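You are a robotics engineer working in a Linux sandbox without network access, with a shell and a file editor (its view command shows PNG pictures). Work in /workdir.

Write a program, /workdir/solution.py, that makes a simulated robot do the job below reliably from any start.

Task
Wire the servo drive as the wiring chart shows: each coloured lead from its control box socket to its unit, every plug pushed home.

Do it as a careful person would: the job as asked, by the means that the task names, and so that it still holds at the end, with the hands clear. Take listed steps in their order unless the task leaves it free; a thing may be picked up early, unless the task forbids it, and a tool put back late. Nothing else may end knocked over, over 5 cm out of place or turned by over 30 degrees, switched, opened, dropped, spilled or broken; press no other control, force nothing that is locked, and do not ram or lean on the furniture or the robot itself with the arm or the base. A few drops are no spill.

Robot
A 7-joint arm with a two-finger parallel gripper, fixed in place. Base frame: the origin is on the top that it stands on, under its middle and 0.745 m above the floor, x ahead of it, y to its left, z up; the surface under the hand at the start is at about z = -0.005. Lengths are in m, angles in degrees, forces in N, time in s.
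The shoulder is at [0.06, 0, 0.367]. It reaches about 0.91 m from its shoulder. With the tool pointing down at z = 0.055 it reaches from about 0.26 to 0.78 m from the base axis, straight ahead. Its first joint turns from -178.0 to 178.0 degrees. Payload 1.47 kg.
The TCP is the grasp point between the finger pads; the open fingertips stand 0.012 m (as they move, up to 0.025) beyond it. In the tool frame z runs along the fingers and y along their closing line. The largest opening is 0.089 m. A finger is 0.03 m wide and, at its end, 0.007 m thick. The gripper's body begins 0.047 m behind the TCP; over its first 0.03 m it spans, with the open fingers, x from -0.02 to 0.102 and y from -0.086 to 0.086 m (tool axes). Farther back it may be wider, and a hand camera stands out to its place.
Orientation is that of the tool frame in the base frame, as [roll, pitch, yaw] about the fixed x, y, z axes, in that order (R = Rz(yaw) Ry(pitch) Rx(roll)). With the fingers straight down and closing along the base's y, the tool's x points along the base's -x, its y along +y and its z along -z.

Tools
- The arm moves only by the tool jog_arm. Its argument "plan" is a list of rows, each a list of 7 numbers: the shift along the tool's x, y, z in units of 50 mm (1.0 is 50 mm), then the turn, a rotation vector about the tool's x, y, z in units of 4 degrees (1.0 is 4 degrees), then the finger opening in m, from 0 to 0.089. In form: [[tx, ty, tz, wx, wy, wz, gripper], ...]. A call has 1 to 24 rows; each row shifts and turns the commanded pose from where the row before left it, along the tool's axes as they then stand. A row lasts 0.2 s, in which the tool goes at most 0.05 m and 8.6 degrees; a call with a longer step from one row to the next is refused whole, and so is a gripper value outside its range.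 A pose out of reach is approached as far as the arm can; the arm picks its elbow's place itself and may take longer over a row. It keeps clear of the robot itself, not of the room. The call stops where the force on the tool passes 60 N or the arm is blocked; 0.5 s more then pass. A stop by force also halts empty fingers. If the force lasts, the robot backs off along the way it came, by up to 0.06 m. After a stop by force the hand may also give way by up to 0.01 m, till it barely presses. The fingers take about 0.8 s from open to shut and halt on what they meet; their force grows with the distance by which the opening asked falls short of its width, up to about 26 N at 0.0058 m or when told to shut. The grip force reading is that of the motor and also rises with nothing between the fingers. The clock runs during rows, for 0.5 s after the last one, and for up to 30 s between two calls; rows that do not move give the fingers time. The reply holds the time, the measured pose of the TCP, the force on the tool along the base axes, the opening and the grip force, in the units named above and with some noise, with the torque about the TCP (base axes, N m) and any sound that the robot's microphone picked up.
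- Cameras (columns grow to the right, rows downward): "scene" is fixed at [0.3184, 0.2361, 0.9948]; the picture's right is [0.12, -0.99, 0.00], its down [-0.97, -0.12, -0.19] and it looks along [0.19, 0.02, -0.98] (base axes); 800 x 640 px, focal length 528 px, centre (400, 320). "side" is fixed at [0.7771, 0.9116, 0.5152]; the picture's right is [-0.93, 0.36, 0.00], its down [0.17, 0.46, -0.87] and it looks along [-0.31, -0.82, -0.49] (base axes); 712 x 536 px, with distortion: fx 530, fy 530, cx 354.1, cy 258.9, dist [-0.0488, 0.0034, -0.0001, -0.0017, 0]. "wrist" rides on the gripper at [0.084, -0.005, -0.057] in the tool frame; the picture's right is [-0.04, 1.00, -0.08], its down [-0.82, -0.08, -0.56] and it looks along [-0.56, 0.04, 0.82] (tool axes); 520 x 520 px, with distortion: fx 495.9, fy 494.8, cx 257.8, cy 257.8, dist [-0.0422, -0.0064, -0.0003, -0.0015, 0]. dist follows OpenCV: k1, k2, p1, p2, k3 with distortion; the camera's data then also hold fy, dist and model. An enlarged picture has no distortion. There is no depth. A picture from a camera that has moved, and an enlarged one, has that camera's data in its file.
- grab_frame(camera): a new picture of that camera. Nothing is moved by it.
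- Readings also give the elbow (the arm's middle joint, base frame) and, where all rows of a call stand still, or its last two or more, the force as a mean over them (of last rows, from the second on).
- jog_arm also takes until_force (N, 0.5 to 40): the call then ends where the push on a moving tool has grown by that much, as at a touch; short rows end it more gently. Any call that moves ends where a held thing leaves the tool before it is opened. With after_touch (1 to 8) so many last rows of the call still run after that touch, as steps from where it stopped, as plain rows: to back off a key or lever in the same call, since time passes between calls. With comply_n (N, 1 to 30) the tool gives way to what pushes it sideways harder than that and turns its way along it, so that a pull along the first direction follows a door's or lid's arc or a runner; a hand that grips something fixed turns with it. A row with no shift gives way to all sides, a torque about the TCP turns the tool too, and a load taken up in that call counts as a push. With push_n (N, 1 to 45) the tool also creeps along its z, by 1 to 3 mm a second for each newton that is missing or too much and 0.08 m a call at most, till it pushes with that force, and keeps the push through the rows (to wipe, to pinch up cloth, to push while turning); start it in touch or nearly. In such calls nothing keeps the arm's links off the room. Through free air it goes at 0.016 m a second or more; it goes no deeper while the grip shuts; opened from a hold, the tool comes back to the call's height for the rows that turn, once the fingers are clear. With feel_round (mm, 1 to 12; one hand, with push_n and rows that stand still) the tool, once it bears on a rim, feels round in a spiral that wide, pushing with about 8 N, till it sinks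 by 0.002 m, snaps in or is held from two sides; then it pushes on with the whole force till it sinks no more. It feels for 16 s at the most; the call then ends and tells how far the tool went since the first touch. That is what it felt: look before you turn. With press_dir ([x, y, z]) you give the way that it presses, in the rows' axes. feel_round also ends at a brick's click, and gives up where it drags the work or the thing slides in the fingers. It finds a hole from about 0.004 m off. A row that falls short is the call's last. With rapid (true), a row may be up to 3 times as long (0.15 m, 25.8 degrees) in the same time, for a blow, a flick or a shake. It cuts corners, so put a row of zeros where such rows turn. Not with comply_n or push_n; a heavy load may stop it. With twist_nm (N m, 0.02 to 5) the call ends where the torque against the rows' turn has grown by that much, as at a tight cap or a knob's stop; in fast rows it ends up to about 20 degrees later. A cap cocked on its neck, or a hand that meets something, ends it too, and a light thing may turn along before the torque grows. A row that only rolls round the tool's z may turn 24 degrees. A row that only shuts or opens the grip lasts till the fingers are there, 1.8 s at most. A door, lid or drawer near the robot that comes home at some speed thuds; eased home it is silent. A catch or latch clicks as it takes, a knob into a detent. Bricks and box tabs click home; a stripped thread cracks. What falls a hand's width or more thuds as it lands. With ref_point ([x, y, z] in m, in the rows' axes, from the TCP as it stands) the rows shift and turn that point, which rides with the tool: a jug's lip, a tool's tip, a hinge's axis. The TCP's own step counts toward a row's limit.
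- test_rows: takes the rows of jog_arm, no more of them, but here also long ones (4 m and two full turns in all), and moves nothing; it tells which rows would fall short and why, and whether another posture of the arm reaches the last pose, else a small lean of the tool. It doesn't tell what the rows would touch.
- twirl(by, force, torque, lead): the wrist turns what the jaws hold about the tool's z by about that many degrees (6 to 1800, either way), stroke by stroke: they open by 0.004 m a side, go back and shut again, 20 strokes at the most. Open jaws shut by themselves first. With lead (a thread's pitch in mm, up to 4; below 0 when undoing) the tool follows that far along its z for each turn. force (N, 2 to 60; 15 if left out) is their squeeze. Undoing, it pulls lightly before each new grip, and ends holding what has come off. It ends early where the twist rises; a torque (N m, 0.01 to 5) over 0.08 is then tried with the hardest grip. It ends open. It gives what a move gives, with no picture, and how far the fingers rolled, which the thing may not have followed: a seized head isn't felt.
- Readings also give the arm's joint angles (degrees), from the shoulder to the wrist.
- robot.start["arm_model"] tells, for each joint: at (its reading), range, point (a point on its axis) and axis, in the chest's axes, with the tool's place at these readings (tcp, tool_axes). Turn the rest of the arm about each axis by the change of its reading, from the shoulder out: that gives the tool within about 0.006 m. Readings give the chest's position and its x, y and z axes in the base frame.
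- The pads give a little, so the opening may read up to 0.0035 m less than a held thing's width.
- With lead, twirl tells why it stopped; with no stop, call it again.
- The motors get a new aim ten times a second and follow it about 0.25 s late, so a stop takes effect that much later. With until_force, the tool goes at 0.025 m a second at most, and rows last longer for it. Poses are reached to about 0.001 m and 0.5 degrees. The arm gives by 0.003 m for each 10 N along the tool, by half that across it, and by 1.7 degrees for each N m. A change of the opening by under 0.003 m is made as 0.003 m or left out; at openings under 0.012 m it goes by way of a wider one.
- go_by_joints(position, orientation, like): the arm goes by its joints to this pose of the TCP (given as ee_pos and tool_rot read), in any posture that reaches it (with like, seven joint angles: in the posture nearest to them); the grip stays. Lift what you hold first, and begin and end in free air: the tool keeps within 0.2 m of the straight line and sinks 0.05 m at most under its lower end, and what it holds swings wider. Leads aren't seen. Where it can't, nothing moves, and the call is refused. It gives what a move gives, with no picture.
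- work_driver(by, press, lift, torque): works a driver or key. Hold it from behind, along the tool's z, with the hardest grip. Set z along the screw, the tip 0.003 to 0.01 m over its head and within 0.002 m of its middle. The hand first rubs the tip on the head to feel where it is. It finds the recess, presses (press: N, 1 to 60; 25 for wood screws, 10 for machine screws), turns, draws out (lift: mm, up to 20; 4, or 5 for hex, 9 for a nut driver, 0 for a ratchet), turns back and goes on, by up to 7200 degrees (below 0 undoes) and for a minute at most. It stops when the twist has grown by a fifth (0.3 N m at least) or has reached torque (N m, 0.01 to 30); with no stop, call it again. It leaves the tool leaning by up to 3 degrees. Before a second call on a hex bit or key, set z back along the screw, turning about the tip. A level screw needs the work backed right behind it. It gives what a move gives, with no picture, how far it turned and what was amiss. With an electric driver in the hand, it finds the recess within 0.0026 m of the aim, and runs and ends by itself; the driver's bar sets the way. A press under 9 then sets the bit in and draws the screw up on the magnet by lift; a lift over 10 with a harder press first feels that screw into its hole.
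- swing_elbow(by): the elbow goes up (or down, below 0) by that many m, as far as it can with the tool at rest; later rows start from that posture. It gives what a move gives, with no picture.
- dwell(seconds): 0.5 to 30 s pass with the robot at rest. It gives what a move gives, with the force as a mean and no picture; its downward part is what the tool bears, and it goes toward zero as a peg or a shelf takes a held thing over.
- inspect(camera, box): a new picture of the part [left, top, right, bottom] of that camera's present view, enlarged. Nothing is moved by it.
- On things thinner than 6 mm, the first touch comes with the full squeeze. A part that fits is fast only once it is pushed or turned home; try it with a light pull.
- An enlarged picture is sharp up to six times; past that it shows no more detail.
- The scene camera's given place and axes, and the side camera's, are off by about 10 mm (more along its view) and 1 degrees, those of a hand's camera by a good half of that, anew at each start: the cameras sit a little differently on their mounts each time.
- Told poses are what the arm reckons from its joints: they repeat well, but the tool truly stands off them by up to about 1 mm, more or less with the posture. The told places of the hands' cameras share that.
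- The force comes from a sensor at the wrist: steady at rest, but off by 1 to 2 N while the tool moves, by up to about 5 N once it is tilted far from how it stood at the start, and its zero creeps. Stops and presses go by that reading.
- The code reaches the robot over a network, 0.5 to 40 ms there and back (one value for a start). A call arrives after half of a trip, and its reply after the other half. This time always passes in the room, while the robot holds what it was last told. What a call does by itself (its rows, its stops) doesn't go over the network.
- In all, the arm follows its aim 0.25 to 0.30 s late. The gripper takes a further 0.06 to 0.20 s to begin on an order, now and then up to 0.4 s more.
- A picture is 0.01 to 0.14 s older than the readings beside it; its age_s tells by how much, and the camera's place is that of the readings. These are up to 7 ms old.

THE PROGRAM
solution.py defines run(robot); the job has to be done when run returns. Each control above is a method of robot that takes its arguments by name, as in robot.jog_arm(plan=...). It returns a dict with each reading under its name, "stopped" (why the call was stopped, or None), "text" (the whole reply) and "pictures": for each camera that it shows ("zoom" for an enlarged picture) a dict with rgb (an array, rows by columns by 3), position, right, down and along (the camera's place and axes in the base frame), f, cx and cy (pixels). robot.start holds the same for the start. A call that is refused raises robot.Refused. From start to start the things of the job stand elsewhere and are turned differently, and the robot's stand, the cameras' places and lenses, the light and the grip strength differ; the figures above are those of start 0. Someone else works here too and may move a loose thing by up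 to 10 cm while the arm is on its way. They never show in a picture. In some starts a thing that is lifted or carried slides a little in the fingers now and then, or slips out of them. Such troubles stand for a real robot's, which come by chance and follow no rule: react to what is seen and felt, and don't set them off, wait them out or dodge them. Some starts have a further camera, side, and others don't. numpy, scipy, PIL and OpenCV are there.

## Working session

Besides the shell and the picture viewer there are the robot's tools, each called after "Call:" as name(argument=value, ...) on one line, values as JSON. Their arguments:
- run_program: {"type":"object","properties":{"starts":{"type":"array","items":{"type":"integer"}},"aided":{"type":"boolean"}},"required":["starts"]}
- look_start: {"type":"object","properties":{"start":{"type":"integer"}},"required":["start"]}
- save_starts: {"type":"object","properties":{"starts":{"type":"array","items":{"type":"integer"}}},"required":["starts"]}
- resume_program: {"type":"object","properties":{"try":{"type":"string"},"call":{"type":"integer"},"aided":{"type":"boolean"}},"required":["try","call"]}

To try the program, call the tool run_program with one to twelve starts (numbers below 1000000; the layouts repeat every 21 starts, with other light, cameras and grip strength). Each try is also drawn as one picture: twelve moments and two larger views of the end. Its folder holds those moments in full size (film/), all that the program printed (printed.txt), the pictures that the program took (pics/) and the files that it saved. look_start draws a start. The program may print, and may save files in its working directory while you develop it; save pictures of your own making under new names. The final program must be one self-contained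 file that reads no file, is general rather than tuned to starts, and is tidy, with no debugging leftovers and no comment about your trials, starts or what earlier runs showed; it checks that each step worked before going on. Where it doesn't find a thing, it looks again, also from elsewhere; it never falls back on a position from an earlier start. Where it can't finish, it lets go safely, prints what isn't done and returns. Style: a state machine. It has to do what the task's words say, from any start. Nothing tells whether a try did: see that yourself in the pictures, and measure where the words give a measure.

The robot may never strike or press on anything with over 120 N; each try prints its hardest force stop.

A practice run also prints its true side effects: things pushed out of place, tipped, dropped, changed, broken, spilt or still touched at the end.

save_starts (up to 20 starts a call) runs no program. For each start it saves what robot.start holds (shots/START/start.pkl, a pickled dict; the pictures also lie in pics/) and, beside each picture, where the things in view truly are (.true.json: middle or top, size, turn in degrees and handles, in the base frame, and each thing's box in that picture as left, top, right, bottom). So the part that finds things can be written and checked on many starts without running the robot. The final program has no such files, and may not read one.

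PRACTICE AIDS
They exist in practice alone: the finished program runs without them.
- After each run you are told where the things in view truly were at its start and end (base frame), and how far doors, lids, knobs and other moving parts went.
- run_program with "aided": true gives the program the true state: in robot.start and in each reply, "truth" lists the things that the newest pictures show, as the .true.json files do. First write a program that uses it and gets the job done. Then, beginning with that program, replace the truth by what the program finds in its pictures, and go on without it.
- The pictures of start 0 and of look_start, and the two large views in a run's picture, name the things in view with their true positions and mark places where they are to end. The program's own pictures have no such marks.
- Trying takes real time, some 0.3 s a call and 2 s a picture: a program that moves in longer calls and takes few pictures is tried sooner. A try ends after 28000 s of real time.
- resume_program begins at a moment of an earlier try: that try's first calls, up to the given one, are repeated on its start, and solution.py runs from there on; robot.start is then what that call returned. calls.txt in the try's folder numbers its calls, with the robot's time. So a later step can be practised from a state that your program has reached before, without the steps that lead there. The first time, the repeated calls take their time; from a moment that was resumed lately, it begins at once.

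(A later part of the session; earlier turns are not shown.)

```bash
cd /workdir; sed -n 420,510p src/h_job.py; cat src/b_arm.py; cat src/dev.py
```

```text
        for distance in (0.23, 0.3):
            yield self.view_of(self.socket_frame(self.move.socket).world([0, -BODY, 0]), distance, lean=10)

    def stand_off(self):
        """Looks how far the plug of the present move stands off its socket."""
        move = self.move
        self.arm.opening = 0.06
        for view in filter(None, self.plug_views()):
            reach = plug_reach(view, move.colour, self.socket_frame(move.socket))
            if reach:
                return reach - self.body_length
        self.unseat(move.socket)
        raise Trouble(f"the {move.colour} plug is not seen in its socket")

    def check_plug(self):
        """A plug is home if it looks so, and has snapped in or has not yielded to a second push."""
        move, off = self.move, self.stand_off()
        snapped = "snap" in self.arm.sounds and off < 2 * HOME
        if not snapped and (off > HOME or not self.pushes[move.socket]):
            return self.push_again
        self.home[move.socket] = max(off, 0.0)
        self.laid, self.pluggings[move.colour], self.layings[move.colour] = None, 0, 0
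        return self.survey

    def push_again(self):
        """Grips a plug that is not home anew and pushes it by its body. Next time, if its pin is well in, it is pushed
        from behind its shoulder. After that it is given up, to be drawn out and laid down."""
        arm, move, ahead = self.arm, self.move, self.row.axes[1]
        self.target = move.homes[0]
        self.troubles += 1
        self.pushes[move.socket] += 1
        self.home.pop(move.socket, None)
        off = self.stand_off()
        behind, closed = (0.026, 0.0105) if self.pushes[move.socket] == 2 and off < 0.01 else (0.0, 0.0)
        self.take(self.target.shifted(-(off + behind) * ahead), 0.024, closed)
        if not behind and (self.pushes[move.socket] > 1 or arm.width < 1.5 * PLUG_RADIUS):
            self.unseat(move.socket)
            self.check_hold()
            raise Trouble(f"the {move.colour} plug does not go home")
        arm.sounds = ""
        for push in (4, 8, 12):
            self.press(push)
        self.push(44)
        arm.move(arm.aim.shifted(-behind / 6 * ahead))
        self.let_go()
        return self.check_plug

    def let_go(self):
        self.holding = False
        self.arm.grip(max(0.024, self.arm.opening))
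        self.arm.move(self.arm.aim.backed(0.06), step=0.02, until_force=TOW)

    # States that begin anew, or end.

    def recover(self):
        """Lays a held lead back, half way if it was being laid out, or else where it is. Gets the hand clear."""
        arm, move = self.arm, self.move
        arm.move(arm.pose, step=0.002)
        if self.holding:
            way = [move.grip.backed(0.003)]
            if move.way:
                way = [way[0].shifted((arm.aim.at - move.grip.at) * [0.5, 0.5, 0])]
            elif self.target and gap(arm.aim.at, self.target.at) < 2 * PIN:
                out = arm.aim.shifted((self.short_of_home() - 2 * PIN) * self.row.axes[1])
                arm.move(out, step=0.003)
                way = [out.backed(0.045), move.grip.backed(0.085)] + way
            if not arm.move(*way, step=0.02, until_force=TOW):
                arm.move(arm.aim.shifted((way[-1].at - arm.aim.at) * UP), step=0.004, until_force=TOW)
        if self.holding or arm.aim.at[2] < 0.12:
            self.let_go()
        return self.fresh_start if self.troubles < MOST_TROUBLES else self.report

    def review(self):
        """Looks from close by whether every plug is still home."""
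        for socket, self.move in list(self.seated.items()):
            self.go_to_middle()
            if socket not in self.home or self.stand_off() > self.home[socket] + HOME:
                return self.push_again
        self.go_to_middle()
        return self.report

    def report(self):
        done = [colour for colour, sockets in self.wiring.items() if all(socket in self.home for socket in sockets)]
        undone = [colour for colour in COLOURS if colour not in done]
        print(f"Not done, not home at both ends: {', '.join(undone)}." if undone else "All four leads are wired.")


def run(robot):
    Job(robot).run()
# ----------------------------------------------------------------------------------------------------- the arm

class Arm:
    """Moves the tool through poses and keeps track of the commanded one."""

    def __init__(self, robot):
        self.robot = robot
        self.reading = start = robot.start
        model = start["arm_model"]
        joints = np.array(model["point"], float)
        self.shoulder = np.array(start["chest position"], float) + joints[1]
        self.stretch = norm(joints[3] - joints[1]) + norm(joints[5] - joints[3])
        wrist = (joints[5] - model["tcp"]) @ Pose.of(start, 0.0).axes
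        self.wrist_back, self.wrist_aside = -wrist[2], norm(wrist[:2])
        self.aim = Pose.of(start, 180 + self.azimuth(start["ee_pos"]) - start["joint angles"][6])
        self.opening = WIDE
        self.camera_error = np.zeros(6)
        self.first_pose = self.aim
        self.sounds = ""

    @property
    def pose(self):
        return Pose.of(self.reading, self.aim.heading)

    @property
    def load(self):
        """The force on the tool and the torque about the TCP."""
        return np.array([self.reading.get("mean force", self.reading["contact_force"]), self.reading["torque"]], float)

    @property
    def width(self):
        return self.reading["grip_width"]

    @property
    def twisted(self):
        angles = self.reading["joint angles"]
        return abs(angles[2]) > 45 or abs(angles[4]) > 60

    def azimuth(self, place):
        return heading_of(place - self.shoulder)

    def wrist(self, pose):
        return pose.backed(self.wrist_back).at

    def wrist_turn(self, pose):
        """The last joint's angle at this pose with the elbow up."""
        return 180 + self.azimuth(self.wrist(pose)) - pose.heading

    def reaches(self, pose, spare):
        flange = pose.local(self.shoulder) + [0, 0, self.wrist_back]
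        distance = np.hypot(norm(flange[:2]) - self.wrist_aside, flange[2])
        folded = gap(self.wrist(pose), self.shoulder) < 0.23 + spare
        return distance < self.stretch - spare and not folded and abs(self.wrist_turn(pose)) < 180

    def looking_at(self, target, distance, attitude):
        """The pose of that attitude which has the target in the middle of the hand camera's picture."""
        view = View(self.robot.start["pictures"]["wrist"], self.camera_error)
        return attitude.placing(self.first_pose.local(view.eye + distance * view.axes[2]), target)

    def look(self):
        return View(self.robot.grab_frame(camera="wrist")["pictures"]["wrist"], self.camera_error)

    def steps(self, poses, step, turn):
        """Poses along the way and the rows that lead to them."""
        way, rows, last = [], [], self.aim
        for pose in poses:
            angle = norm([pose.heading - last.heading, pose.lean - last.lean, pose.roll - last.roll])
            count = int(max(1, np.ceil(norm(pose.at - last.at) / step), np.ceil(angle / turn)))
            way += [last.blend(pose, (i + 1) / count) for i in range(count)]
            last = pose
        for before, after in zip([self.aim] + way, way):
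            spin = Rotation.from_matrix(before.axes.T @ after.axes).as_rotvec(degrees=True)
            rows.append([*(before.local(after.at) / 0.05).tolist(), *(spin / 4).tolist(), self.opening])
        return way, rows

    def can_follow(self, *poses):
        return "would fall short" not in self.robot.test_rows(plan=self.steps(poses, 0.1, 25)[1][:24])["text"]

    def move(self, *poses, step=0.04, turn=6.0, settle=0, **options):
        """Goes through the poses; False where the arm was stopped or fell short."""
        way, rows = self.steps(poses + poses[-1:] * settle, step, turn)
        for first in range(0, len(rows), 24):
            self.reading = self.robot.jog_arm(plan=rows[first:first + 24], **options)
            self.sounds += str(self.reading.get("heard", ""))
            self.aim = way[first:first + 24][-1]
            if self.reading["stopped"] or "out of reach" in self.reading["text"]:
                self.aim = self.pose
                return False
        return True

    def go(self, *poses, **options):
        if not self.move(*poses, **options):
            raise Trouble("the arm was stopped" if self.reading["stopped"] else "the arm fell short")

    def go_exactly(self, pose, **options):
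        """Goes to a pose and then makes up for what the arm stays behind it."""
        self.go(pose, settle=2, **options)
        for _ in range(3):
            miss = pose.at - self.pose.at
            if 0.0006 < norm(miss) and norm(self.aim.at + miss - pose.at) < 0.004:
                self.go(self.aim.shifted(0.7 * miss), settle=2)

    def swing_to(self, pose):
        """Goes by the joints to a pose, or else to near it, and ends with the elbow up and the arm untwisted."""
        like = [self.azimuth(pose.at), 0, 0, 120, 0, 60, self.wrist_turn(pose)]
        orientation = Rotation.from_matrix(pose.axes).as_euler("xyz", degrees=True).tolist()
        for out, up in product((0, 0.04, 0.08), repeat=2):
            position = pose.at + out * toward(like[0]) + up * UP
            with suppress(self.robot.Refused):
                self.reading = self.robot.go_by_joints(position=position.tolist(), orientation=orientation, like=like)
                self.aim = Pose.of(self.reading, 180 + like[0] - self.reading["joint angles"][6])
                return
        raise Trouble("the arm finds no way to swing round")

    def grip(self, opening):
        self.opening = float(opening)
        self.move(self.aim, settle=2)




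# ---- development only
import pickle, time, traceback
np.set_printoptions(precision=4, suppress=True, linewidth=200)
class Spy:
    def __init__(s, robot):
        s._r = robot; s.start = robot.start; s.Refused = robot.Refused; s.n = 0; s.log = []; s.f = open('trace.txt', 'w'); s.truth = robot.start.get('truth', []); s.kept = [dict(tag='start', n=-1, start={**robot.start, 'pictures': {'wrist': robot.start['pictures']['wrist']}})]; s.presses = []; s.picture = None
    def note(s, *a):
        print(*a, file=s.f, flush=True)
    def __getattr__(s, name):
        def call(**kw):
            try: r = getattr(s._r, name)(**kw)
            except s.Refused as e:
                print('refused', s.n, name, e); raise
            s.n += 1
            skip = ('t:', 'ee_pos', 'tool_rot', 'contact_force', 'torque:', 'grip_width', 'gripper_force', 'joint', 'elbow', 'chest', 'taken', 'mean force')
            extra = [l[:110] for l in r['text'].split('\n') if not l.startswith(skip)]
            opts = {k: (len(v) if k == 'plan' else v) for k, v in kw.items() if k not in ('press_dir', 'like', 'position', 'orientation')}
            s.note(' ', s.n, name, opts, *([r['t'], r['ee_pos'], r['tool_rot'], 'F', r['contact_force'], 'g', r['grip_width'], 'q', [round(q) for q in r['joint angles']]] if 'ee_pos' in r else []), extra)
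            s.log.append(dict(n=s.n, name=name, kw=kw, reply={k: v for k, v in r.items() if k != 'pictures'}))
            if r['pictures'] and 'truth' in r: s.truth = r['truth']
            if 'wrist' in r['pictures']: s.picture = r['pictures']['wrist']
            return r
        return call
    def keep(s, tag, job, m):
        s.kept.append(dict(tag=tag, n=s.n, colour=m.colour, socket=m.socket, pose=vars(job.arm.pose), grip=vars(m.grip), way=[vars(p) for p in m.way + m.homes[:1]], plug=m.plug and (m.plug.frame.origin, m.plug.frame.heading, m.plug.length), width=job.arm.width, err=job.arm.camera_error, truth=s.truth, picture=s.picture))
    def draw(s, job, table, views):
        places = grid(job.row.world([0, -0.19, job.room.table - job.row.origin[2]]), job.row.axes[0], -job.row.axes[1], 0.84, 0.56, 0.0015)
        im = np.zeros(places.shape, np.uint8); best = np.full(places.shape[:2], np.inf)
        for view, hand in views:
            off = np.where(view.shows(places) & ~view.marks(places, hand), norm(view.project(places) - view.centre), np.inf)
            im[off < best] = view.sample(places)[off < best]; best = np.minimum(best, off)
        px = lambda p: (int((job.row.local(p)[0] + 0.42) / 0.0015), int((0.09 - job.row.local(p)[1]) / 0.0015))
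        for p in table.plugs:
            cv2.line(im, px(p.frame.origin), px(p.frame.world([0, 0.035, 0])), (255, 0, 255), 1)
        for c in COLOURS:
            for q in table.line(c)[:99 * bool(job.open_sockets(c))]: cv2.circle(im, px(q), 1, (255, 255, 255), -1)
        cv2.imwrite(f'plan{s.n:04d}.png', im[:, :, ::-1])
        s.kept.append(dict(tag='table', n=s.n, row=vars(job.row), sockets=job.sockets, seated=set(job.seated), wiring=job.wiring, z=job.room.table, err=job.arm.camera_error, views=[(v.picture, h) for v, h in views], aim=vars(job.arm.aim)))
    def close(s):
        pickle.dump(s.log, open('log.pkl', 'wb')); pickle.dump(s.kept, open('kept.pkl', 'wb'))
def hook(cls, name):
    def deco(f):
        old = getattr(cls, name)
        def new(self, *a, **k): return f(self, lambda: old(self, *a, **k), *a)
        new.__name__ = name; setattr(cls, name, new)
    return deco
for _n in 'find_row measure_sockets read_chart touch_table survey approach pick lay_out size_up carry find_hole push_home check_plug push_again recover review'.split():
    def _state(job, old, name=_n):
        s, m = job.robot, job.move
        s.note('STATE', name, *((m.colour, m.socket) if m else ()))
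        if name == 'push_again': print('push again', s.n, m.colour, m.socket)
        try: r = old()
        except (Trouble, s.Refused) as e:
            print(s.n, end=' '); s.note('TROUBLE', e)
            if m:
                if name != 'approach': job.arm.look()
                s.keep('trouble', job, m)
            if 'side' in s.start['pictures']: cv2.imwrite(f'side{s.n:04d}.png', s.grab_frame(camera='side')['pictures']['side']['rgb'][:, :, ::-1])
            raise
        if name == 'measure_sockets': s.note('cal', (job.arm.camera_error * 1000).round(1), (job.row.local([job.sockets[n] for n in range(8)])[:, 0] * 1000).round(1))
        if name == 'read_chart': s.note(job.wiring)
        if name == 'size_up':
            s.keep('gripped', job, job.move); s.note('TILT', job.move.plug.tilt, 'lean', m.grip.lean, 'length', round(m.plug.length * 1000, 1), round(job.body_length * 1000, 1))
            if job.move.plug.tilt: print('tilt', s.n, job.move.plug.tilt)
        if name == 'pick' and m.plug and m.way: print('clasp', s.n, m.colour)
        return r
    hook(Job, _n)(_state)
@hook(Table, '__init__')
def _(t, old, views, *a): old(); t.views = views
@hook(Job, 'overview')
def _(job, old):
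    t = old(); job.robot.draw(job, t, t.views); return t
@hook(Job, 'unseat')
def _(job, old, socket): print('unseat', job.robot.n, socket); old()
@hook(Job, 'tipped_home')
def _(job, old, tilt):
    p = old(); job.robot.note('TRY', tilt, job.move.homes[0].lean - p.lean)
    if tilt: print('x', end='')
    return p
@hook(Planner, 'moves')
def _(p, old, colour):
    r = old(); p.job.robot.note('MOVES', [(m.colour, m.socket, round(m.cost, 1)) for m in r]); return r
@hook(Job, 'press')
def _(job, old, push):
    old()
    arm, home, A = job.arm, job.target, job.row.axes
    pin = home.local(job.sockets[job.move.socket] + 0.7 * PIN * A[1])
    f, t = arm.load - job.no_load
    m = t - np.cross(arm.pose.axes @ pin, f)
    job.robot.presses.append((push, *((arm.pose.world(pin) - home.world(pin)) @ A.T * 1000).round(1), *(f @ A.T).round(1), *(m @ A.T)[[0, 2]].round(2), round(arm.pose.lean - home.lean, 1), round(arm.pose.heading - home.heading, 1), arm.width * 1000))
@hook(Job, 'push')
def _(job, old, most):
    old(); s = job.robot
    s.note('INSERT', s.n, job.move.colour, job.move.socket, 'roll', job.move.homes[0].roll, 'first', np.array(s.presses[0][1:4]), 'end', np.array(s.presses[-1])[[1, 2, 3, 9, 10]], 'max', -min(p[5] for p in s.presses), job.arm.sounds)
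    s.note(np.array(s.presses)); s.presses = []
    if 'snap' not in job.arm.sounds: print('no snap', s.n, job.move.colour, job.move.socket)
@hook(Job, 'moves_aside')
def _(job, old):
    r = old(); print('aside', job.robot.n, r); return r
@hook(Job, 'stand_off')
def _(job, old):
    off = old(); job.robot.keep('seated', job, job.move); job.robot.note('OFF', job.move.colour, job.move.socket, round(off * 1000, 1)); return off
_run = run
def run(robot):
    robot = Spy(robot)
    try: _run(robot)
    finally: robot.close()
```

```bash
cd /workdir; cat src/g_plan.py
```

```text
# ------------------------------------------------------------------------------------------------- what to do

@dataclass(frozen=True)
class Move:
    """The hand grips a lead, by its cable or by a plug, and takes it along a way or into a socket.
    The homes are the poses that have the plug home, the best one first."""
    colour: str
    grip: Pose
    opening: float
    cost: float
    way: tuple = ()
    plug: Plug = None
    socket: int = None
    homes: tuple = ()


def carrying(grip, home):
    """The way from where a plug is gripped to just before its socket."""
    before = home.shifted(-(PIN + 0.008) * toward(home.heading))
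    return grip.backed(0.085), before.backed(0.045), before


class Planner:
    """Finds the next move for the leads as they lie on the table.

    The leads are wired one after the other, and of each the end that is farther from the robot goes first. The other
    plug then swings out to the robot's side, where the wrist can turn it back without twisting the cable. A lead
    that lies badly for this, or would catch on another one, is first laid out anew.
    The margin is the room that is left for what a closer look may change. A grip that was missed twice is not chosen.
    """

    def __init__(self, job, table, margin=0.0, missed=()):
        self.job, self.table, self.margin, self.missed = job, table, margin, missed
        self.arm, self.row, self.room, self.near = job.arm, job.row, job.room, job.near
        self.loops = [self.loop(colour) for colour in job.wiring if not job.open_sockets(colour)]

    def loop(self, colour):
        """The box that a lead takes up once it is wired."""
        left, right = sorted(self.row.local(self.job.sockets[socket])[0] for socket in self.job.wiring[colour])
        depth = BODY + BOOT + (CABLE_LENGTH - 0.57 * (right - left)) / 2
        return self.row, (left, -depth, -1), (right, 0, 1)

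    def anchor(self, socket):
        """The place on the table under the tail of the plug in a socket."""
        return self.row.world([self.row.local(self.job.sockets[socket])[0], -BODY - BOOT, 0])

    def others(self, colour):
        return self.table.points([other for other in COLOURS if other != colour])

    def fits(self, pose, opening):
        return (self.arm.reaches(pose, 0.012 + 2 * self.margin)
                and self.room.clearance([pose], opening) > 0.0022 + self.margin)

    def can_grip(self, pose, opening):
        misses = sum(gap(pose.at, grip.at) < 0.012 and abs(pose.heading - grip.heading) < 45 for grip in self.missed)
        return misses < 2 and self.fits(pose, opening)

    def awkward(self, place):
        """By how much a place is too near to the robot or too far from it to be handy."""
        distance = gap(place, self.arm.shoulder)
        return max(0.0, 0.3 - distance, distance - 0.65)

    def hand_at(self, place, attitude, height, opening=0.0, ahead=0.0):
        """The pose that has the place between the fingers, ahead of their middle, and their tips at a height."""
        pose = attitude.placing([-ahead, 0, TIP], place)
        lowest = min(pose.world(corners(*box))[:, 2].min() for box in finger_boxes(opening)[:2])
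        return pose.shifted(pose.axes[:, 2] * (self.room.table + height - lowest) / pose.axes[2, 2])

    @staticmethod
    def in_jaws(points, pose, half_width):
        local = pose.local(points)
        return bool(np.any((abs(local[:, 0]) < 0.0175) & (abs(local[:, 1]) < half_width)))

    def body_grips(self, plug, headings, leans, rolls):
        """The moves that grip a plug by its body, the best one first."""
        plugs = np.reshape([other.outline() for other in self.table.plugs if other.frame is not plug.frame], (-1, 3))
        cables = self.others(plug.colour)
        moves = []
        for heading, skew, lean, roll in product(headings, (0, -8, 8, -16, 16), leans, rolls):
            cost = abs(heading - headings[0]) / 90 + abs(skew) / 8 + abs(lean - leans[0]) / 5 + abs(roll) / 3
            opening = 0.024 + 0.0005 * abs(skew)
            attitude = Pose(plug.frame.origin, heading + skew, lean, roll)
            grip = self.hand_at(plug.frame.origin, attitude, 0.0007, opening, 0.009)
            if self.in_jaws(cables, grip, opening / 2 + 0.008):
                grip, cost = self.hand_at(plug.frame.origin, attitude, 0.004, opening, 0.009), cost + 12
            if not self.in_jaws(plugs, grip, opening / 2 + 0.012):
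                moves.append(Move(plug.colour, grip, opening, cost, plug=plug))
        return (move for move in sorted(moves, key=lambda move: move.cost) if self.can_grip(move.grip, move.opening))

    # Plugging in.

    def homes(self, plug, grip, socket, lean):
        """The poses that have the gripped plug home. Little roll and a wrist at an easy distance are best."""
        tip, bottom = grip.local(plug.tip(grip.heading)), self.job.socket_frame(socket).world([0, PIN, 0])
        poses = [Pose(grip.at, self.row.heading, lean, roll).placing(tip, bottom) for roll in range(-55, 56, 5)]
        poses.sort(key=lambda pose: abs(pose.roll) + 100 * abs(gap(self.arm.wrist(pose), self.arm.shoulder) - 0.5))
        return tuple(pose for pose in poses if self.arm.reaches(pose, 0.016) and self.fits(pose, 0.022))

    def plug_in(self, plug, socket):
        """The best move that takes this plug to this socket, or None. The hand leans with a tilted plug if it can."""
        outward = self.near * (60 if socket == self.job.wiring[plug.colour][0] else -90)
        heading = self.row.heading + outward + wrap(plug.frame.heading - self.row.heading - outward)
        least_lean = LEAN if socket < 4 else UNIT_LEAN
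        leans = list(dict.fromkeys(min(least_lean + more, 25) for more in (plug.tilt, plug.tilt + 7, 0, 7)))
        for move in self.body_grips(plug, [heading], leans, (0, -7, 7)):
            homes = self.homes(plug, move.grip, socket, max(least_lean, move.grip.lean - plug.tilt))
            if any(self.arm.can_follow(move.grip, *carrying(move.grip, home), home) for home in homes[:3]):
                return replace(move, socket=socket, homes=homes)
        return None

    def first_end(self, colour):
        """The move that plugs in the first end of a loose lead, if the lead lies well for that or as well as it gets:
        in one plain bend, with its other plug on the robot's side and free to be dragged."""
        plugs, line = self.table.loose(colour), self.table.line(colour)
        if len(plugs) < 2 or distance_to(self.loops, self.table.points([colour])).min() < 0.005:
            return None
        plugs.sort(key=lambda plug: gap(plug.tail, line[0]))
        bend = wrap(np.diff([heading_of(step) for step in np.diff(line, axis=0)])).sum()
        whole = lengths_along(line)[-1] > 0.93 * CABLE_LENGTH and gap(plugs[1].tail, line[-1]) < 0.02
        ring = np.array([plugs[0].frame.origin, *line, plugs[1].frame.origin])
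        first, second = plugs if self.near * np.cross(ring, np.roll(ring, -1, 0))[:, 2].sum() > 0 else plugs[::-1]
        socket = self.job.wiring[colour][0]
        offset = second.frame.origin - self.anchor(socket)
        dragged = max(0.0, norm(offset) - CABLE_LENGTH)
        trail = second.frame.origin - np.linspace(0, dragged, 12)[:, None] * offset / norm(offset)
        snags = distance_to(self.loops, trail).min() < 0.03 or dragged > 0.03 and gap(trail, self.others(colour)) < 0.02
        lies_well = whole and abs(bend) < 270 and self.near * offset @ self.row.axes[0] > 0.02 and not snags
        return self.plug_in(first, socket) if lies_well or self.job.layings[colour] > 1 else None

    def second_end(self, colour):
        """The move that plugs in the loose end of a half-wired lead, if that end is as free as it gets."""
        for plug in self.table.loose(colour):
            free = distance_to(self.loops, plug.outline()).min() > 0
            if free or self.job.laid == colour or self.job.layings[colour] > 1:
                return self.plug_in(plug, *self.job.open_sockets(colour))
        return None

    # Laying out anew.

    def pinch_pose(self, place, direction, near_heading, opening, other_way=False):
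        """The most upright pose that pinches a stretch of cable, turned to near that heading or the other way round;
        None if none fits."""
        middle = 180 + self.arm.azimuth(place)
        headings = [middle + wrap(heading_of(way * direction) - middle) for way in (1, -1)]
        headings.sort(key=lambda heading: abs(heading - near_heading) + 1000 * (abs(heading - middle) > 165))
        poses = (self.hand_at(place, Pose(place, headings[other_way], lean), 0.0005) for lean in (0, 8, -8, 16, -16))
        return next((pose for pose in poses if self.can_grip(pose, opening)), None)

    def pinch(self, colour, line, wanted, near_heading, shunned=()):
        """A free pinch near the wanted length along the line, elsewhere at each try, and its index in the line.
        It is outside the shunned boxes if it can be. After every other trouble the fingers are opened wider."""
        things = np.concatenate([self.others(colour)] + [plug.outline() for plug in self.table.loose(colour)])
        lengths, opening = lengths_along(line), PINCHES[self.job.troubles % 2]
        wanted += (0.0, 0.025, -0.025, 0.05, 0.09)[self.job.layings[colour] % 5]
        pinches = []
        for i, other_way in product(range(1, len(line) - 1), (False, True)):
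            pose = self.pinch_pose(line[i], line[i - 1] - line[i + 1], near_heading, opening, other_way)
            nearby = np.concatenate([things, line[abs(lengths - lengths[i]) > 0.045]])
            if pose and not self.in_jaws(nearby, pose, 0.017) and not self.in_jaws(things, pose, opening / 2 + 0.008):
                cost = abs(lengths[i] - wanted) + 2 * self.awkward(line[i]) + 0.004 * abs(pose.lean)
                cost += 0.02 * sum(self.in_jaws(nearby, pose, width) for width in (0.022, 0.03))
                cost += 0.3 * (distance_to(shunned, line[i]) < 0.005) + 0.15 * other_way
                pinches.append((Move(colour, pose, opening, cost), i))
        return min(pinches, key=lambda pinch: pinch[0].cost, default=(None, 0))

    def clasp(self, plug, near_heading):
        """The best move that grips a plug either way round, turned to near that heading; None if none fits."""
        heading = near_heading + wrap(2 * (plug.frame.heading - near_heading)) / 2
        headings = heading, heading - 180, heading + 180
        return next(self.body_grips(plug, headings, (0, 8, -8, 16, -16), range(-21, 22, 7)), None)

    def hold(self, colour, line, by_plug, wanted, near_heading, shunned=()):
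        """A grip on a lead that is to be laid out, and its index in the line. It is on the plug at the line's start
        or on the cable, as asked; but on the other one at every third try, or if it can't be had."""
        pinch = self.pinch(colour, line, wanted, near_heading, shunned)
        if pinch[0] and by_plug == (self.job.layings[colour] % 3 == 2):
            return pinch
        plug = min(self.table.loose(colour), key=lambda plug: gap(plug.tail, line[:1]), default=None)
        clasp = plug and self.clasp(plug, near_heading)
        return (clasp, 0) if clasp else pinch

    def free_place(self, colour):
        """Where the middle between a loose lead's plugs is best laid, in the row's axes; not where it was just laid."""
        others = self.table.points(COLOURS) if self.job.laid == colour else self.others(colour)
        anchor = self.anchor(self.job.wiring[colour][0])

        def cost(middle):
            first, second, bight = self.row.world(middle + np.array([[-self.near * SPREAD, 0, 0],
                                                                    [self.near * SPREAD, 0, 0], [0, -0.16, 0]]))
            blocked = sum(map(self.awkward, (first, second, bight)))
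            blocked += distance_to(self.loops, np.linspace(first, second, 5)).min() < 0.05
            blocked += max(0, 0.07 - self.near * (second - anchor) @ self.row.axes[0])
            crowded = sum(max(0, 0.055 - gap(plug, others)) for plug in (first, second))
            return 10 * blocked + 3 * crowded + max(0, gap(second, anchor) - CABLE_LENGTH) + 0.1 * gap(first, anchor)

        return np.array(min(product(np.arange(-0.24, 0.25, 0.02), np.arange(-0.28, -0.09, 0.02), [0]), key=cost))

    def handy_pose(self, local, heading, height):
        """The upright pose over a place in the row's axes, shifted along the row where that place is awkward."""
        places = self.row.world(local + np.arange(-15, 16)[:, None] * [0.02, 0, 0])
        place = min(places, key=lambda place: 10 * self.awkward(place) + gap(place, self.row.world(local)))
        return self.hand_at(place, Pose(place, heading), height)

    def lay_lead(self, colour, line):
        """Draws a loose lead out by its middle, lifts it clear and lays it down with its plugs toward the row.
        If it is held by a plug, it is just drawn to a free place."""
        across = self.row.heading - 90 * self.near
        move, i = self.hold(colour, line, False, CABLE_LENGTH / 2, across, self.loops)
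        if not move:
            return None
        grip, free = move.grip, self.free_place(colour)
        ends = self.row.local(line[[0, -1]]) * [1, 1, 0]
        trapped = distance_to(self.loops, self.table.points([colour])).min() < 0.03
        back = max(0.0, ends[:, 1].max() - (-0.24 if trapped else -0.09))
        drawn = self.row.local(grip.at) - [0, back, 0]
        drawn[1] = max(drawn[1], -0.45)
        if move.plug:
            way = [self.handy_pose(place, grip.heading, height) for place, height in ((drawn, 0.04), (free, 0.008))]
            return replace(move, cost=25, way=(replace(grip, at=way[0].at), *way))
        sense = np.sign((line[i + 1] - line[i]) @ toward(grip.heading))
        off_middle = sense * (lengths_along(line)[i] - CABLE_LENGTH / 2)
        hanging = CABLE_LENGTH / 2 + abs(off_middle) + 0.06
        over_ends = ends.mean(0) - [0, back + 0.03, 0]
        way = [self.handy_pose(drawn, grip.heading, 0.01), self.handy_pose(over_ends, grip.heading, hanging)]

        # A pinch off the middle belongs part of the way round the lead's bend.
        bend = self.near * 75 * np.tanh(off_middle / 0.07)
        place = free + off_middle * self.row.axes @ toward(across + 0.7 * bend)
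        way += [self.handy_pose(place + [0, ahead, 0], across + bend, height) for ahead, height in
                ((0.04, hanging), (0.04, 0.17), (-0.08, 0.09), (-0.16, 0.004))]
        cost = 10 + 50 * abs(off_middle) + 15 * (distance_to(self.loops, grip.at) < 0.005)
        return replace(move, cost=cost, way=tuple(way))

    def lay_end(self, colour, line):
        """Draws the loose end of a half-wired lead out along its cable, lifts it and lays it on a free place."""
        others, plugs = self.others(colour), self.table.loose(colour)
        far, near = self.job.wiring[colour]
        anchor, side = (self.anchor(far), self.near) if far in self.job.seated else (self.anchor(near), -self.near)
        line = min(line, line[::-1], key=lambda line: gap(line[0], plugs[0].tail) if plugs else gap(line[-1], anchor))
        lengths, outward = lengths_along(line), self.row.heading - 90 * side
        heading = outward + wrap(heading_of(line[0] - line[:6][-1]) - outward)
        move, i = self.hold(colour, line, lengths[-1] < 0.93 * CABLE_LENGTH, 0.025, heading)
        if not move:
            return None
        grip, beyond = move.grip, lengths[i] + 0.025
        slack = min(CABLE_LENGTH, lengths[-1] + gap(line[-1], anchor)) - lengths[i]
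        if move.plug:
            heading, beyond, slack = outward + wrap(move.plug.frame.heading - outward), 0.0, CABLE_LENGTH

        def laid(angle, radius):
            """The cost and the pose for laying the end in that direction and at that distance from the anchor."""
            bearing = self.row.heading - side * angle
            place = anchor + min(radius, 0.85 * slack) * toward(bearing)
            turned = bearing + side * (CABLE_LENGTH - radius) * 450
            plug = place + beyond * toward(turned)
            wanted, middle = turned + 180 * round((grip.heading - heading) / 180), 180 + self.arm.azimuth(place)
            attitude = replace(grip, heading=np.clip(wanted, middle - 170, middle + 170))
            pose = self.hand_at(place, attitude, 0.006, move.opening)
            blocked = self.awkward(plug) + max(0, 0.04 - distance_to(self.loops + self.room.bodies, plug))
            blocked += abs(wanted - attitude.heading) / 5000
            crowded = max(0, 0.05 - gap(plug, others)) + max(0, 0.04 - gap(place, grip.at))
            return 99 * (not self.fits(pose, move.opening)) + 10 * blocked + 3 * crowded + abs(angle - 140) / 5000, pose

        choices = [laid(angle, radius) for angle in range(105, 200, 10) for radius in (0.16, 0.21, 0.26)]
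        goal = min(choices, key=lambda choice: choice[0])[1]
        inward = toward(heading_of(anchor - 0.05 * self.row.axes[1] - grip.at))
        drawn = grip.shifted(0.05 * inward + 0.01 * UP)
        if not all(self.fits(grip.blend(drawn, share), move.opening) for share in (0.33, 0.67, 1.0)):
            drawn = grip.backed(0.01)
        lifted, over_goal = drawn.backed(0.09), goal.shifted(0.2 * (anchor - goal.at) + 0.1 * UP)
        clear = lifted.shifted(min(0, -0.12 - self.row.local(lifted.at)[1]) * self.row.axes[1])
        return replace(move, cost=10, way=(drawn, lifted, clear, over_goal, goal))

    def laying(self, colour, lay):
        """The move that lays a lead out by its longest stretch, or else by the one that lies most in the open."""
        table = self.table
        if not len(table.cables[colour]):
            return None
        return lay(colour, table.line(colour)) or lay(colour, table.line_near(colour, self.row.world([0, -0.3, 0])))

    # The choice.

    def moves(self, colour):
        """The moves for this lead, with what speaks against them as cost."""
        job = self.job
        begun = len(job.open_sockets(colour)) == 1
        plugging, lay = (self.second_end, self.lay_end) if begun else (self.first_end, self.lay_lead)
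        loose = {other: self.table.points([other]) for other in COLOURS if other != colour and job.open_sockets(other)}
        loop = _, (_, loop_end, _), _ = self.loop(colour)
        covered = [lead for lead in loose.values() if distance_to([loop], lead).min(initial=1) < 0.005]
        buried = [lead for lead in covered if self.row.local(lead)[:, 1].min() > loop_end + 0.01]
        under = any(self.table.lies_on(other, colour) for other in loose)
        cost = -100 * begun - 50 * (job.laid == colour) + 30 * under
        cost += sum(6 + 200 * self.awkward(lead.mean(0)) for lead in covered) + 25 * len(buried)
        extras = 7 * job.pluggings[colour] + 20 * (under and not begun), 8 * job.layings[colour]
        return [replace(move, cost=move.cost + cost + extra)
                for move, extra in zip((plugging(colour), self.laying(colour, lay)), extras) if move]

    def choose(self):
        moves = [move for colour in self.job.wiring if self.job.open_sockets(colour) for move in self.moves(colour)]
        return min(moves, key=lambda move: move.cost, default=None)

    def refine(self, move):
        """The move with its grip set by a close look at the table; None where the lead is no longer there."""
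        if not move.plug:
            stretch = self.table.stretch_at(move.colour, move.grip.at, 0.02)
            grip = stretch and self.pinch_pose(*stretch, move.grip.heading, move.opening)
            return grip and replace(move, grip=grip)
        plug = next((plug for plug in self.table.loose(move.colour) if gap(plug.tail, move.plug.tail) < 0.02), None)
        if move.way:
            clasp = plug and self.clasp(plug, move.grip.heading)
            return clasp and replace(clasp, way=move.way)
        return plug and self.plug_in(replace(plug, tilt=move.plug.tilt), move.socket)
```

```bash
cd /workdir; cat src/a_base.py src/d_room.py
```

```text
"""Wires the servo drive as its chart shows.

A state machine (class Job) finds the row of units, measures the sockets, reads the chart and then takes one plug
after the other to its socket. Lengths are in m, angles in degrees, forces in N.
"""
from collections import Counter
from contextlib import suppress
from dataclasses import dataclass, replace
from functools import cache
from itertools import product

import cv2
import numpy as np
from scipy import ndimage
from scipy.optimize import least_squares, linear_sum_assignment
from scipy.spatial.distance import cdist
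from scipy.spatial.transform import Rotation

UP = np.array([0.0, 0.0, 1.0])
COLOURS = ("red", "yellow", "green", "blue")

# The hand.
WIDE = 0.089                # full opening
TIP = 0.025                 # nearly shut fingertips beyond the TCP
PINCHES = 0.018, 0.03       # openings round a cable
LEAN, UNIT_LEAN = 4.0, 12.0     # the hand leans back from a plug's pin, which keeps its body off the tall units

# Rough shapes of the things; places and exact sizes are measured.
SOCKET_HEIGHT = 0.042
SOCKET_RADIUS = 0.0047
SOCKET_PITCH = 0.042
BOX_HEIGHT = 0.088
UNIT_DEPTH = 0.07
UNIT_PLACES = (-0.28, -0.17, 0.17, 0.28)
PLUG_RADIUS = 0.008
BODY, PIN, BOOT = 0.029, 0.012, 0.009       # lengths of a plug's coloured body, its pin and its black boot
BOOT_RADIUS, CABLE_RADIUS = 0.0045, 0.002
CABLE_LENGTH = 0.345
SPREAD = 0.04               # how far to either side the plugs of a lead hang when it is held by its middle

TOW = 5.0                   # the most that a lead is pulled with, which leaves its other plug in its socket
HOME = 0.0025               # a plug that is seen to stand off its socket by more is not home
MOST_TROUBLES = 40

# A hole is felt for so far to the left, and as if the plug were held with its nose up by so much.
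SEARCH = [(0.002 * left, 1.7 * tilt) for left, tilt in (
    (0, 0), (0, 2), (0, -2), (0, 4), (0, 6), (0, 8), (0, 10), (1, -1), (-1, -1), (1, 1), (-1, 1), (0, -4))]


class Trouble(Exception):
    """A step did not work."""


# ---------------------------------------------------------------------------------------------------- geometry

def toward(heading):
    return np.array([np.cos(np.radians(heading)), np.sin(np.radians(heading)), 0.0])


def heading_of(vector):
    return float(np.degrees(np.arctan2(vector[1], vector[0])))


def wrap(angle):
    return (angle + 180.0) % 360.0 - 180.0


def norm(vector):
    return np.linalg.norm(vector, axis=-1)


def gap(points, others):
    """The least distance, seen from above, between two sets of points."""
    return cdist(np.atleast_2d(points)[:, :2], np.atleast_2d(others)[:, :2]).min(initial=np.inf)


def lengths_along(line):
    return np.r_[0, np.cumsum(norm(np.diff(line, axis=0)))]


def corners(low, high):
    return np.array(list(product(*zip(low, high))))


@dataclass(frozen=True)
class Frame:
    """Level axes at a place: to the right, ahead along the heading, and up."""
    origin: np.ndarray
    heading: float

    @property
    def axes(self):
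        return np.array([toward(self.heading - 90), toward(self.heading), UP])

    def world(self, local):
        return self.origin + np.asarray(local, float) @ self.axes

    def local(self, world):
        return (np.asarray(world, float) - self.origin) @ self.axes.T


@dataclass(frozen=True)
class Pose:
    """A pose of the TCP. The camera looks along the heading, which is not wrapped, so that it tells the wrist's turn.
    With lean the fingers point ahead, with roll to the left."""
    at: np.ndarray
    heading: float
    lean: float = 0.0
    roll: float = 0.0

    @property
    def axes(self):
        turn = Rotation.from_euler("ZXY", [self.heading, self.roll, -self.lean], degrees=True)
        return turn.as_matrix() * [-1, 1, -1]

    @staticmethod
    def of(reading, near_heading):
        axes = Rotation.from_euler("xyz", reading["tool_rot"], degrees=True).as_matrix()
        heading, roll, pitch = Rotation.from_matrix(axes * [-1, 1, -1]).as_euler("ZXY", degrees=True)
        return Pose(np.array(reading["ee_pos"], float), near_heading + wrap(heading - near_heading), -pitch, roll)

    def world(self, local):
        return self.at + np.asarray(local, float) @ self.axes.T

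    def local(self, world):
        return (np.asarray(world, float) - self.at) @ self.axes

    def shifted(self, shift):
        return replace(self, at=self.at + shift)

    def backed(self, distance):
        return self.shifted(-distance * self.axes[:, 2])

    def placing(self, local, world):
        """The pose of the same attitude that has a point of the tool at a place."""
        return self.shifted(world - self.world(local))

    def blend(self, other, share):
        return Pose(*(a + share * (b - a) for a, b in zip(vars(self).values(), vars(other).values())))


class View:
    """A picture with its camera. The error is a shift and a turn of the camera, in its own axes."""

    def __init__(self, picture, error=np.zeros(6)):
        told = np.array([picture["right"], picture["down"], picture["along"]], float)
        self.picture = picture
        self.rgb = np.ascontiguousarray(picture["rgb"], np.uint8)
        self.eye = np.array(picture["position"], float) + error[:3] @ told
        self.axes = Rotation.from_rotvec(error[3:]).as_matrix() @ told
        self.focal = np.array([picture["f"], picture.get("fy", picture["f"])], float)
        self.centre = np.array([picture["cx"], picture["cy"]], float) - 0.5
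        self.dist = np.array(picture.get("dist", np.zeros(5)), float)

    def project(self, points):
        seen = (np.asarray(points, float) - self.eye) @ self.axes.T
        x, y = np.moveaxis(seen[..., :2] / np.maximum(seen[..., 2:], 0.01), -1, 0)
        k1, k2, p1, p2, k3 = self.dist
        rr = np.minimum(x * x + y * y, 1.0)
        radial = 1 + rr * (k1 + rr * (k2 + rr * k3)) + 2 * (p1 * y + p2 * x)
        return np.stack([x * radial + p2 * rr, y * radial + p1 * rr], -1) * self.focal + self.centre

    def shows(self, points, border=2):
        pixels = self.project(points)
        return np.all((pixels >= border) & (pixels < np.array(self.rgb.shape[1::-1]) - 1 - border), -1)

    def sample(self, points, image=None):
        """The picture, or an image of its size, at a two-dimensional array of places."""
        pixels = self.project(points).astype(np.float32)
        image = self.rgb if image is None else image
        return cv2.remap(image, pixels, None, cv2.INTER_LINEAR, borderMode=cv2.BORDER_REPLICATE)

    def marks(self, points, mask):
        return (self.sample(points, mask.astype(np.float32)) > 0.5) & self.shows(points)

    def covered(self, solids):
        """The mask of the pixels that convex solids, each given by its corners, cover."""
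        mask = np.zeros(self.rgb.shape[:2], np.uint8)
        for solid in solids:
            if ((solid - self.eye) @ self.axes[2]).max() > 0.02:
                cv2.fillConvexPoly(mask, cv2.convexHull(self.project(solid).round().astype(np.int32)), 1)
        return mask > 0


def grid(origin, across, down, width, height, step):
    """Places on a plane round the origin, as the rows and columns of an image."""
    columns = np.arange(-round(width / step / 2), round(width / step / 2) + 1) * step
    rows = np.arange(-round(height / step / 2), round(height / step / 2) + 1) * step
    return origin + columns[None, :, None] * across + rows[:, None, None] * down


def peak(score):
    return np.unravel_index(np.argmax(score), score.shape)


def correlate(image, kernel):
    return cv2.filter2D(image.astype(np.float32), -1, kernel.astype(np.float32), borderType=cv2.BORDER_REPLICATE)


# ----------------------------------------------------------------------------------------------- room to move

def finger_boxes(opening):
    """The fingers as boxes (low and high corner) in the tool's axes."""
    tip, inner = TIP - 0.0125 * (opening / WIDE) ** 3, opening / 2
    parts = [(0.015, 0.007, -0.025, tip), (0.011, 0.012, -0.025, tip - 0.004), (0.014, 0.02, -0.047, tip - 0.036),
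             (0.008, 0.042, -0.085, tip - 0.055)]
    return [((-x, side * inner, top), (x, side * (inner + thick), end))
            for x, thick, top, end in parts for side in (-1, 1)]


@cache
def hand_points(opening):
    """Points that fill the fingers, the gripper's body, its camera and the wrist, in the tool's axes."""
    body = [((-0.02, -0.05, -0.08), (0.02, 0.05, -0.047)), ((-0.03, -0.05, -0.1), (0.03, 0.05, -0.08)),
            ((-0.04, -0.05, -0.29), (0.04, 0.05, -0.1)), ((-0.056, -0.02, -0.125), (-0.03, 0.02, -0.082)),
            ((0.075, -0.02, -0.085), (0.112, 0.02, -0.047))]
    return np.array([point for low, high in finger_boxes(opening) + body for point in
                     product(*(np.linspace(a, b, int(abs(b - a) / 0.025) + 2) for a, b in zip(low, high)))])


def distance_to(boxes, points):
    """Each point's distance from the nearest of the boxes, which are given as (frame, low corner, high corner)."""
    distance = np.full(np.shape(points)[:-1], np.inf)
    for frame, low, high in boxes:
        local = frame.local(points)
        distance = np.minimum(distance, norm(np.maximum(np.maximum(low - local, local - high), 0)))
    return distance


class Room:
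    """What the hand has to keep clear of, as boxes."""

    def __init__(self, row, unit_places):
        base = Frame(np.zeros(3), 90.0)
        self.table = row.origin[2]
        self.bodies = [(row, (-0.093, 0, 0), (0.093, UNIT_DEPTH, BOX_HEIGHT + 0.004))]
        self.bodies += [(row, (u - 0.042, 0, 0), (u + 0.042, UNIT_DEPTH, 0.076)) for u in unit_places]
        self.fittings = [(row, (u - half, 0.005, 0.07), (u + half, UNIT_DEPTH, top))
                         for u in unit_places for half, top in ((0.047, 0.135), (0.02, 0.17))]
        self.stand = [(base, (-0.145, -0.13, -0.02), (0.14, 0.225, 0.102)), (base, (-0.04, -0.1, 0), (0.16, 0.1, 0.45))]
        self.chart = [(row, (-0.45, 0.09, 0), (0.45, 0.5, 0.42)), (row, (-2, 0.2, 0), (2, 1, 2))]
        self.plugs = {}

    @property
    def boxes(self):
        return self.bodies + self.fittings + self.stand + self.chart + list(self.plugs.values())

    def add_plug(self, socket, frame):
        self.plugs[socket] = frame, (-PLUG_RADIUS, -BODY - BOOT, -PLUG_RADIUS), (PLUG_RADIUS, 0, PLUG_RADIUS)

    def clearance(self, poses, opening):
        hand = hand_points(opening)
        points = np.array([pose.world(hand) for pose in poses])
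        over_table = points[:, hand[:, 2] < -0.02, 2].min() - self.table
        return min(distance_to(self.boxes, points).min(), over_table)


def solids(boxes, margin=0.0):
    return [frame.world(corners(np.array(low) - margin, np.array(high) + margin)) for frame, low, high in boxes]
```

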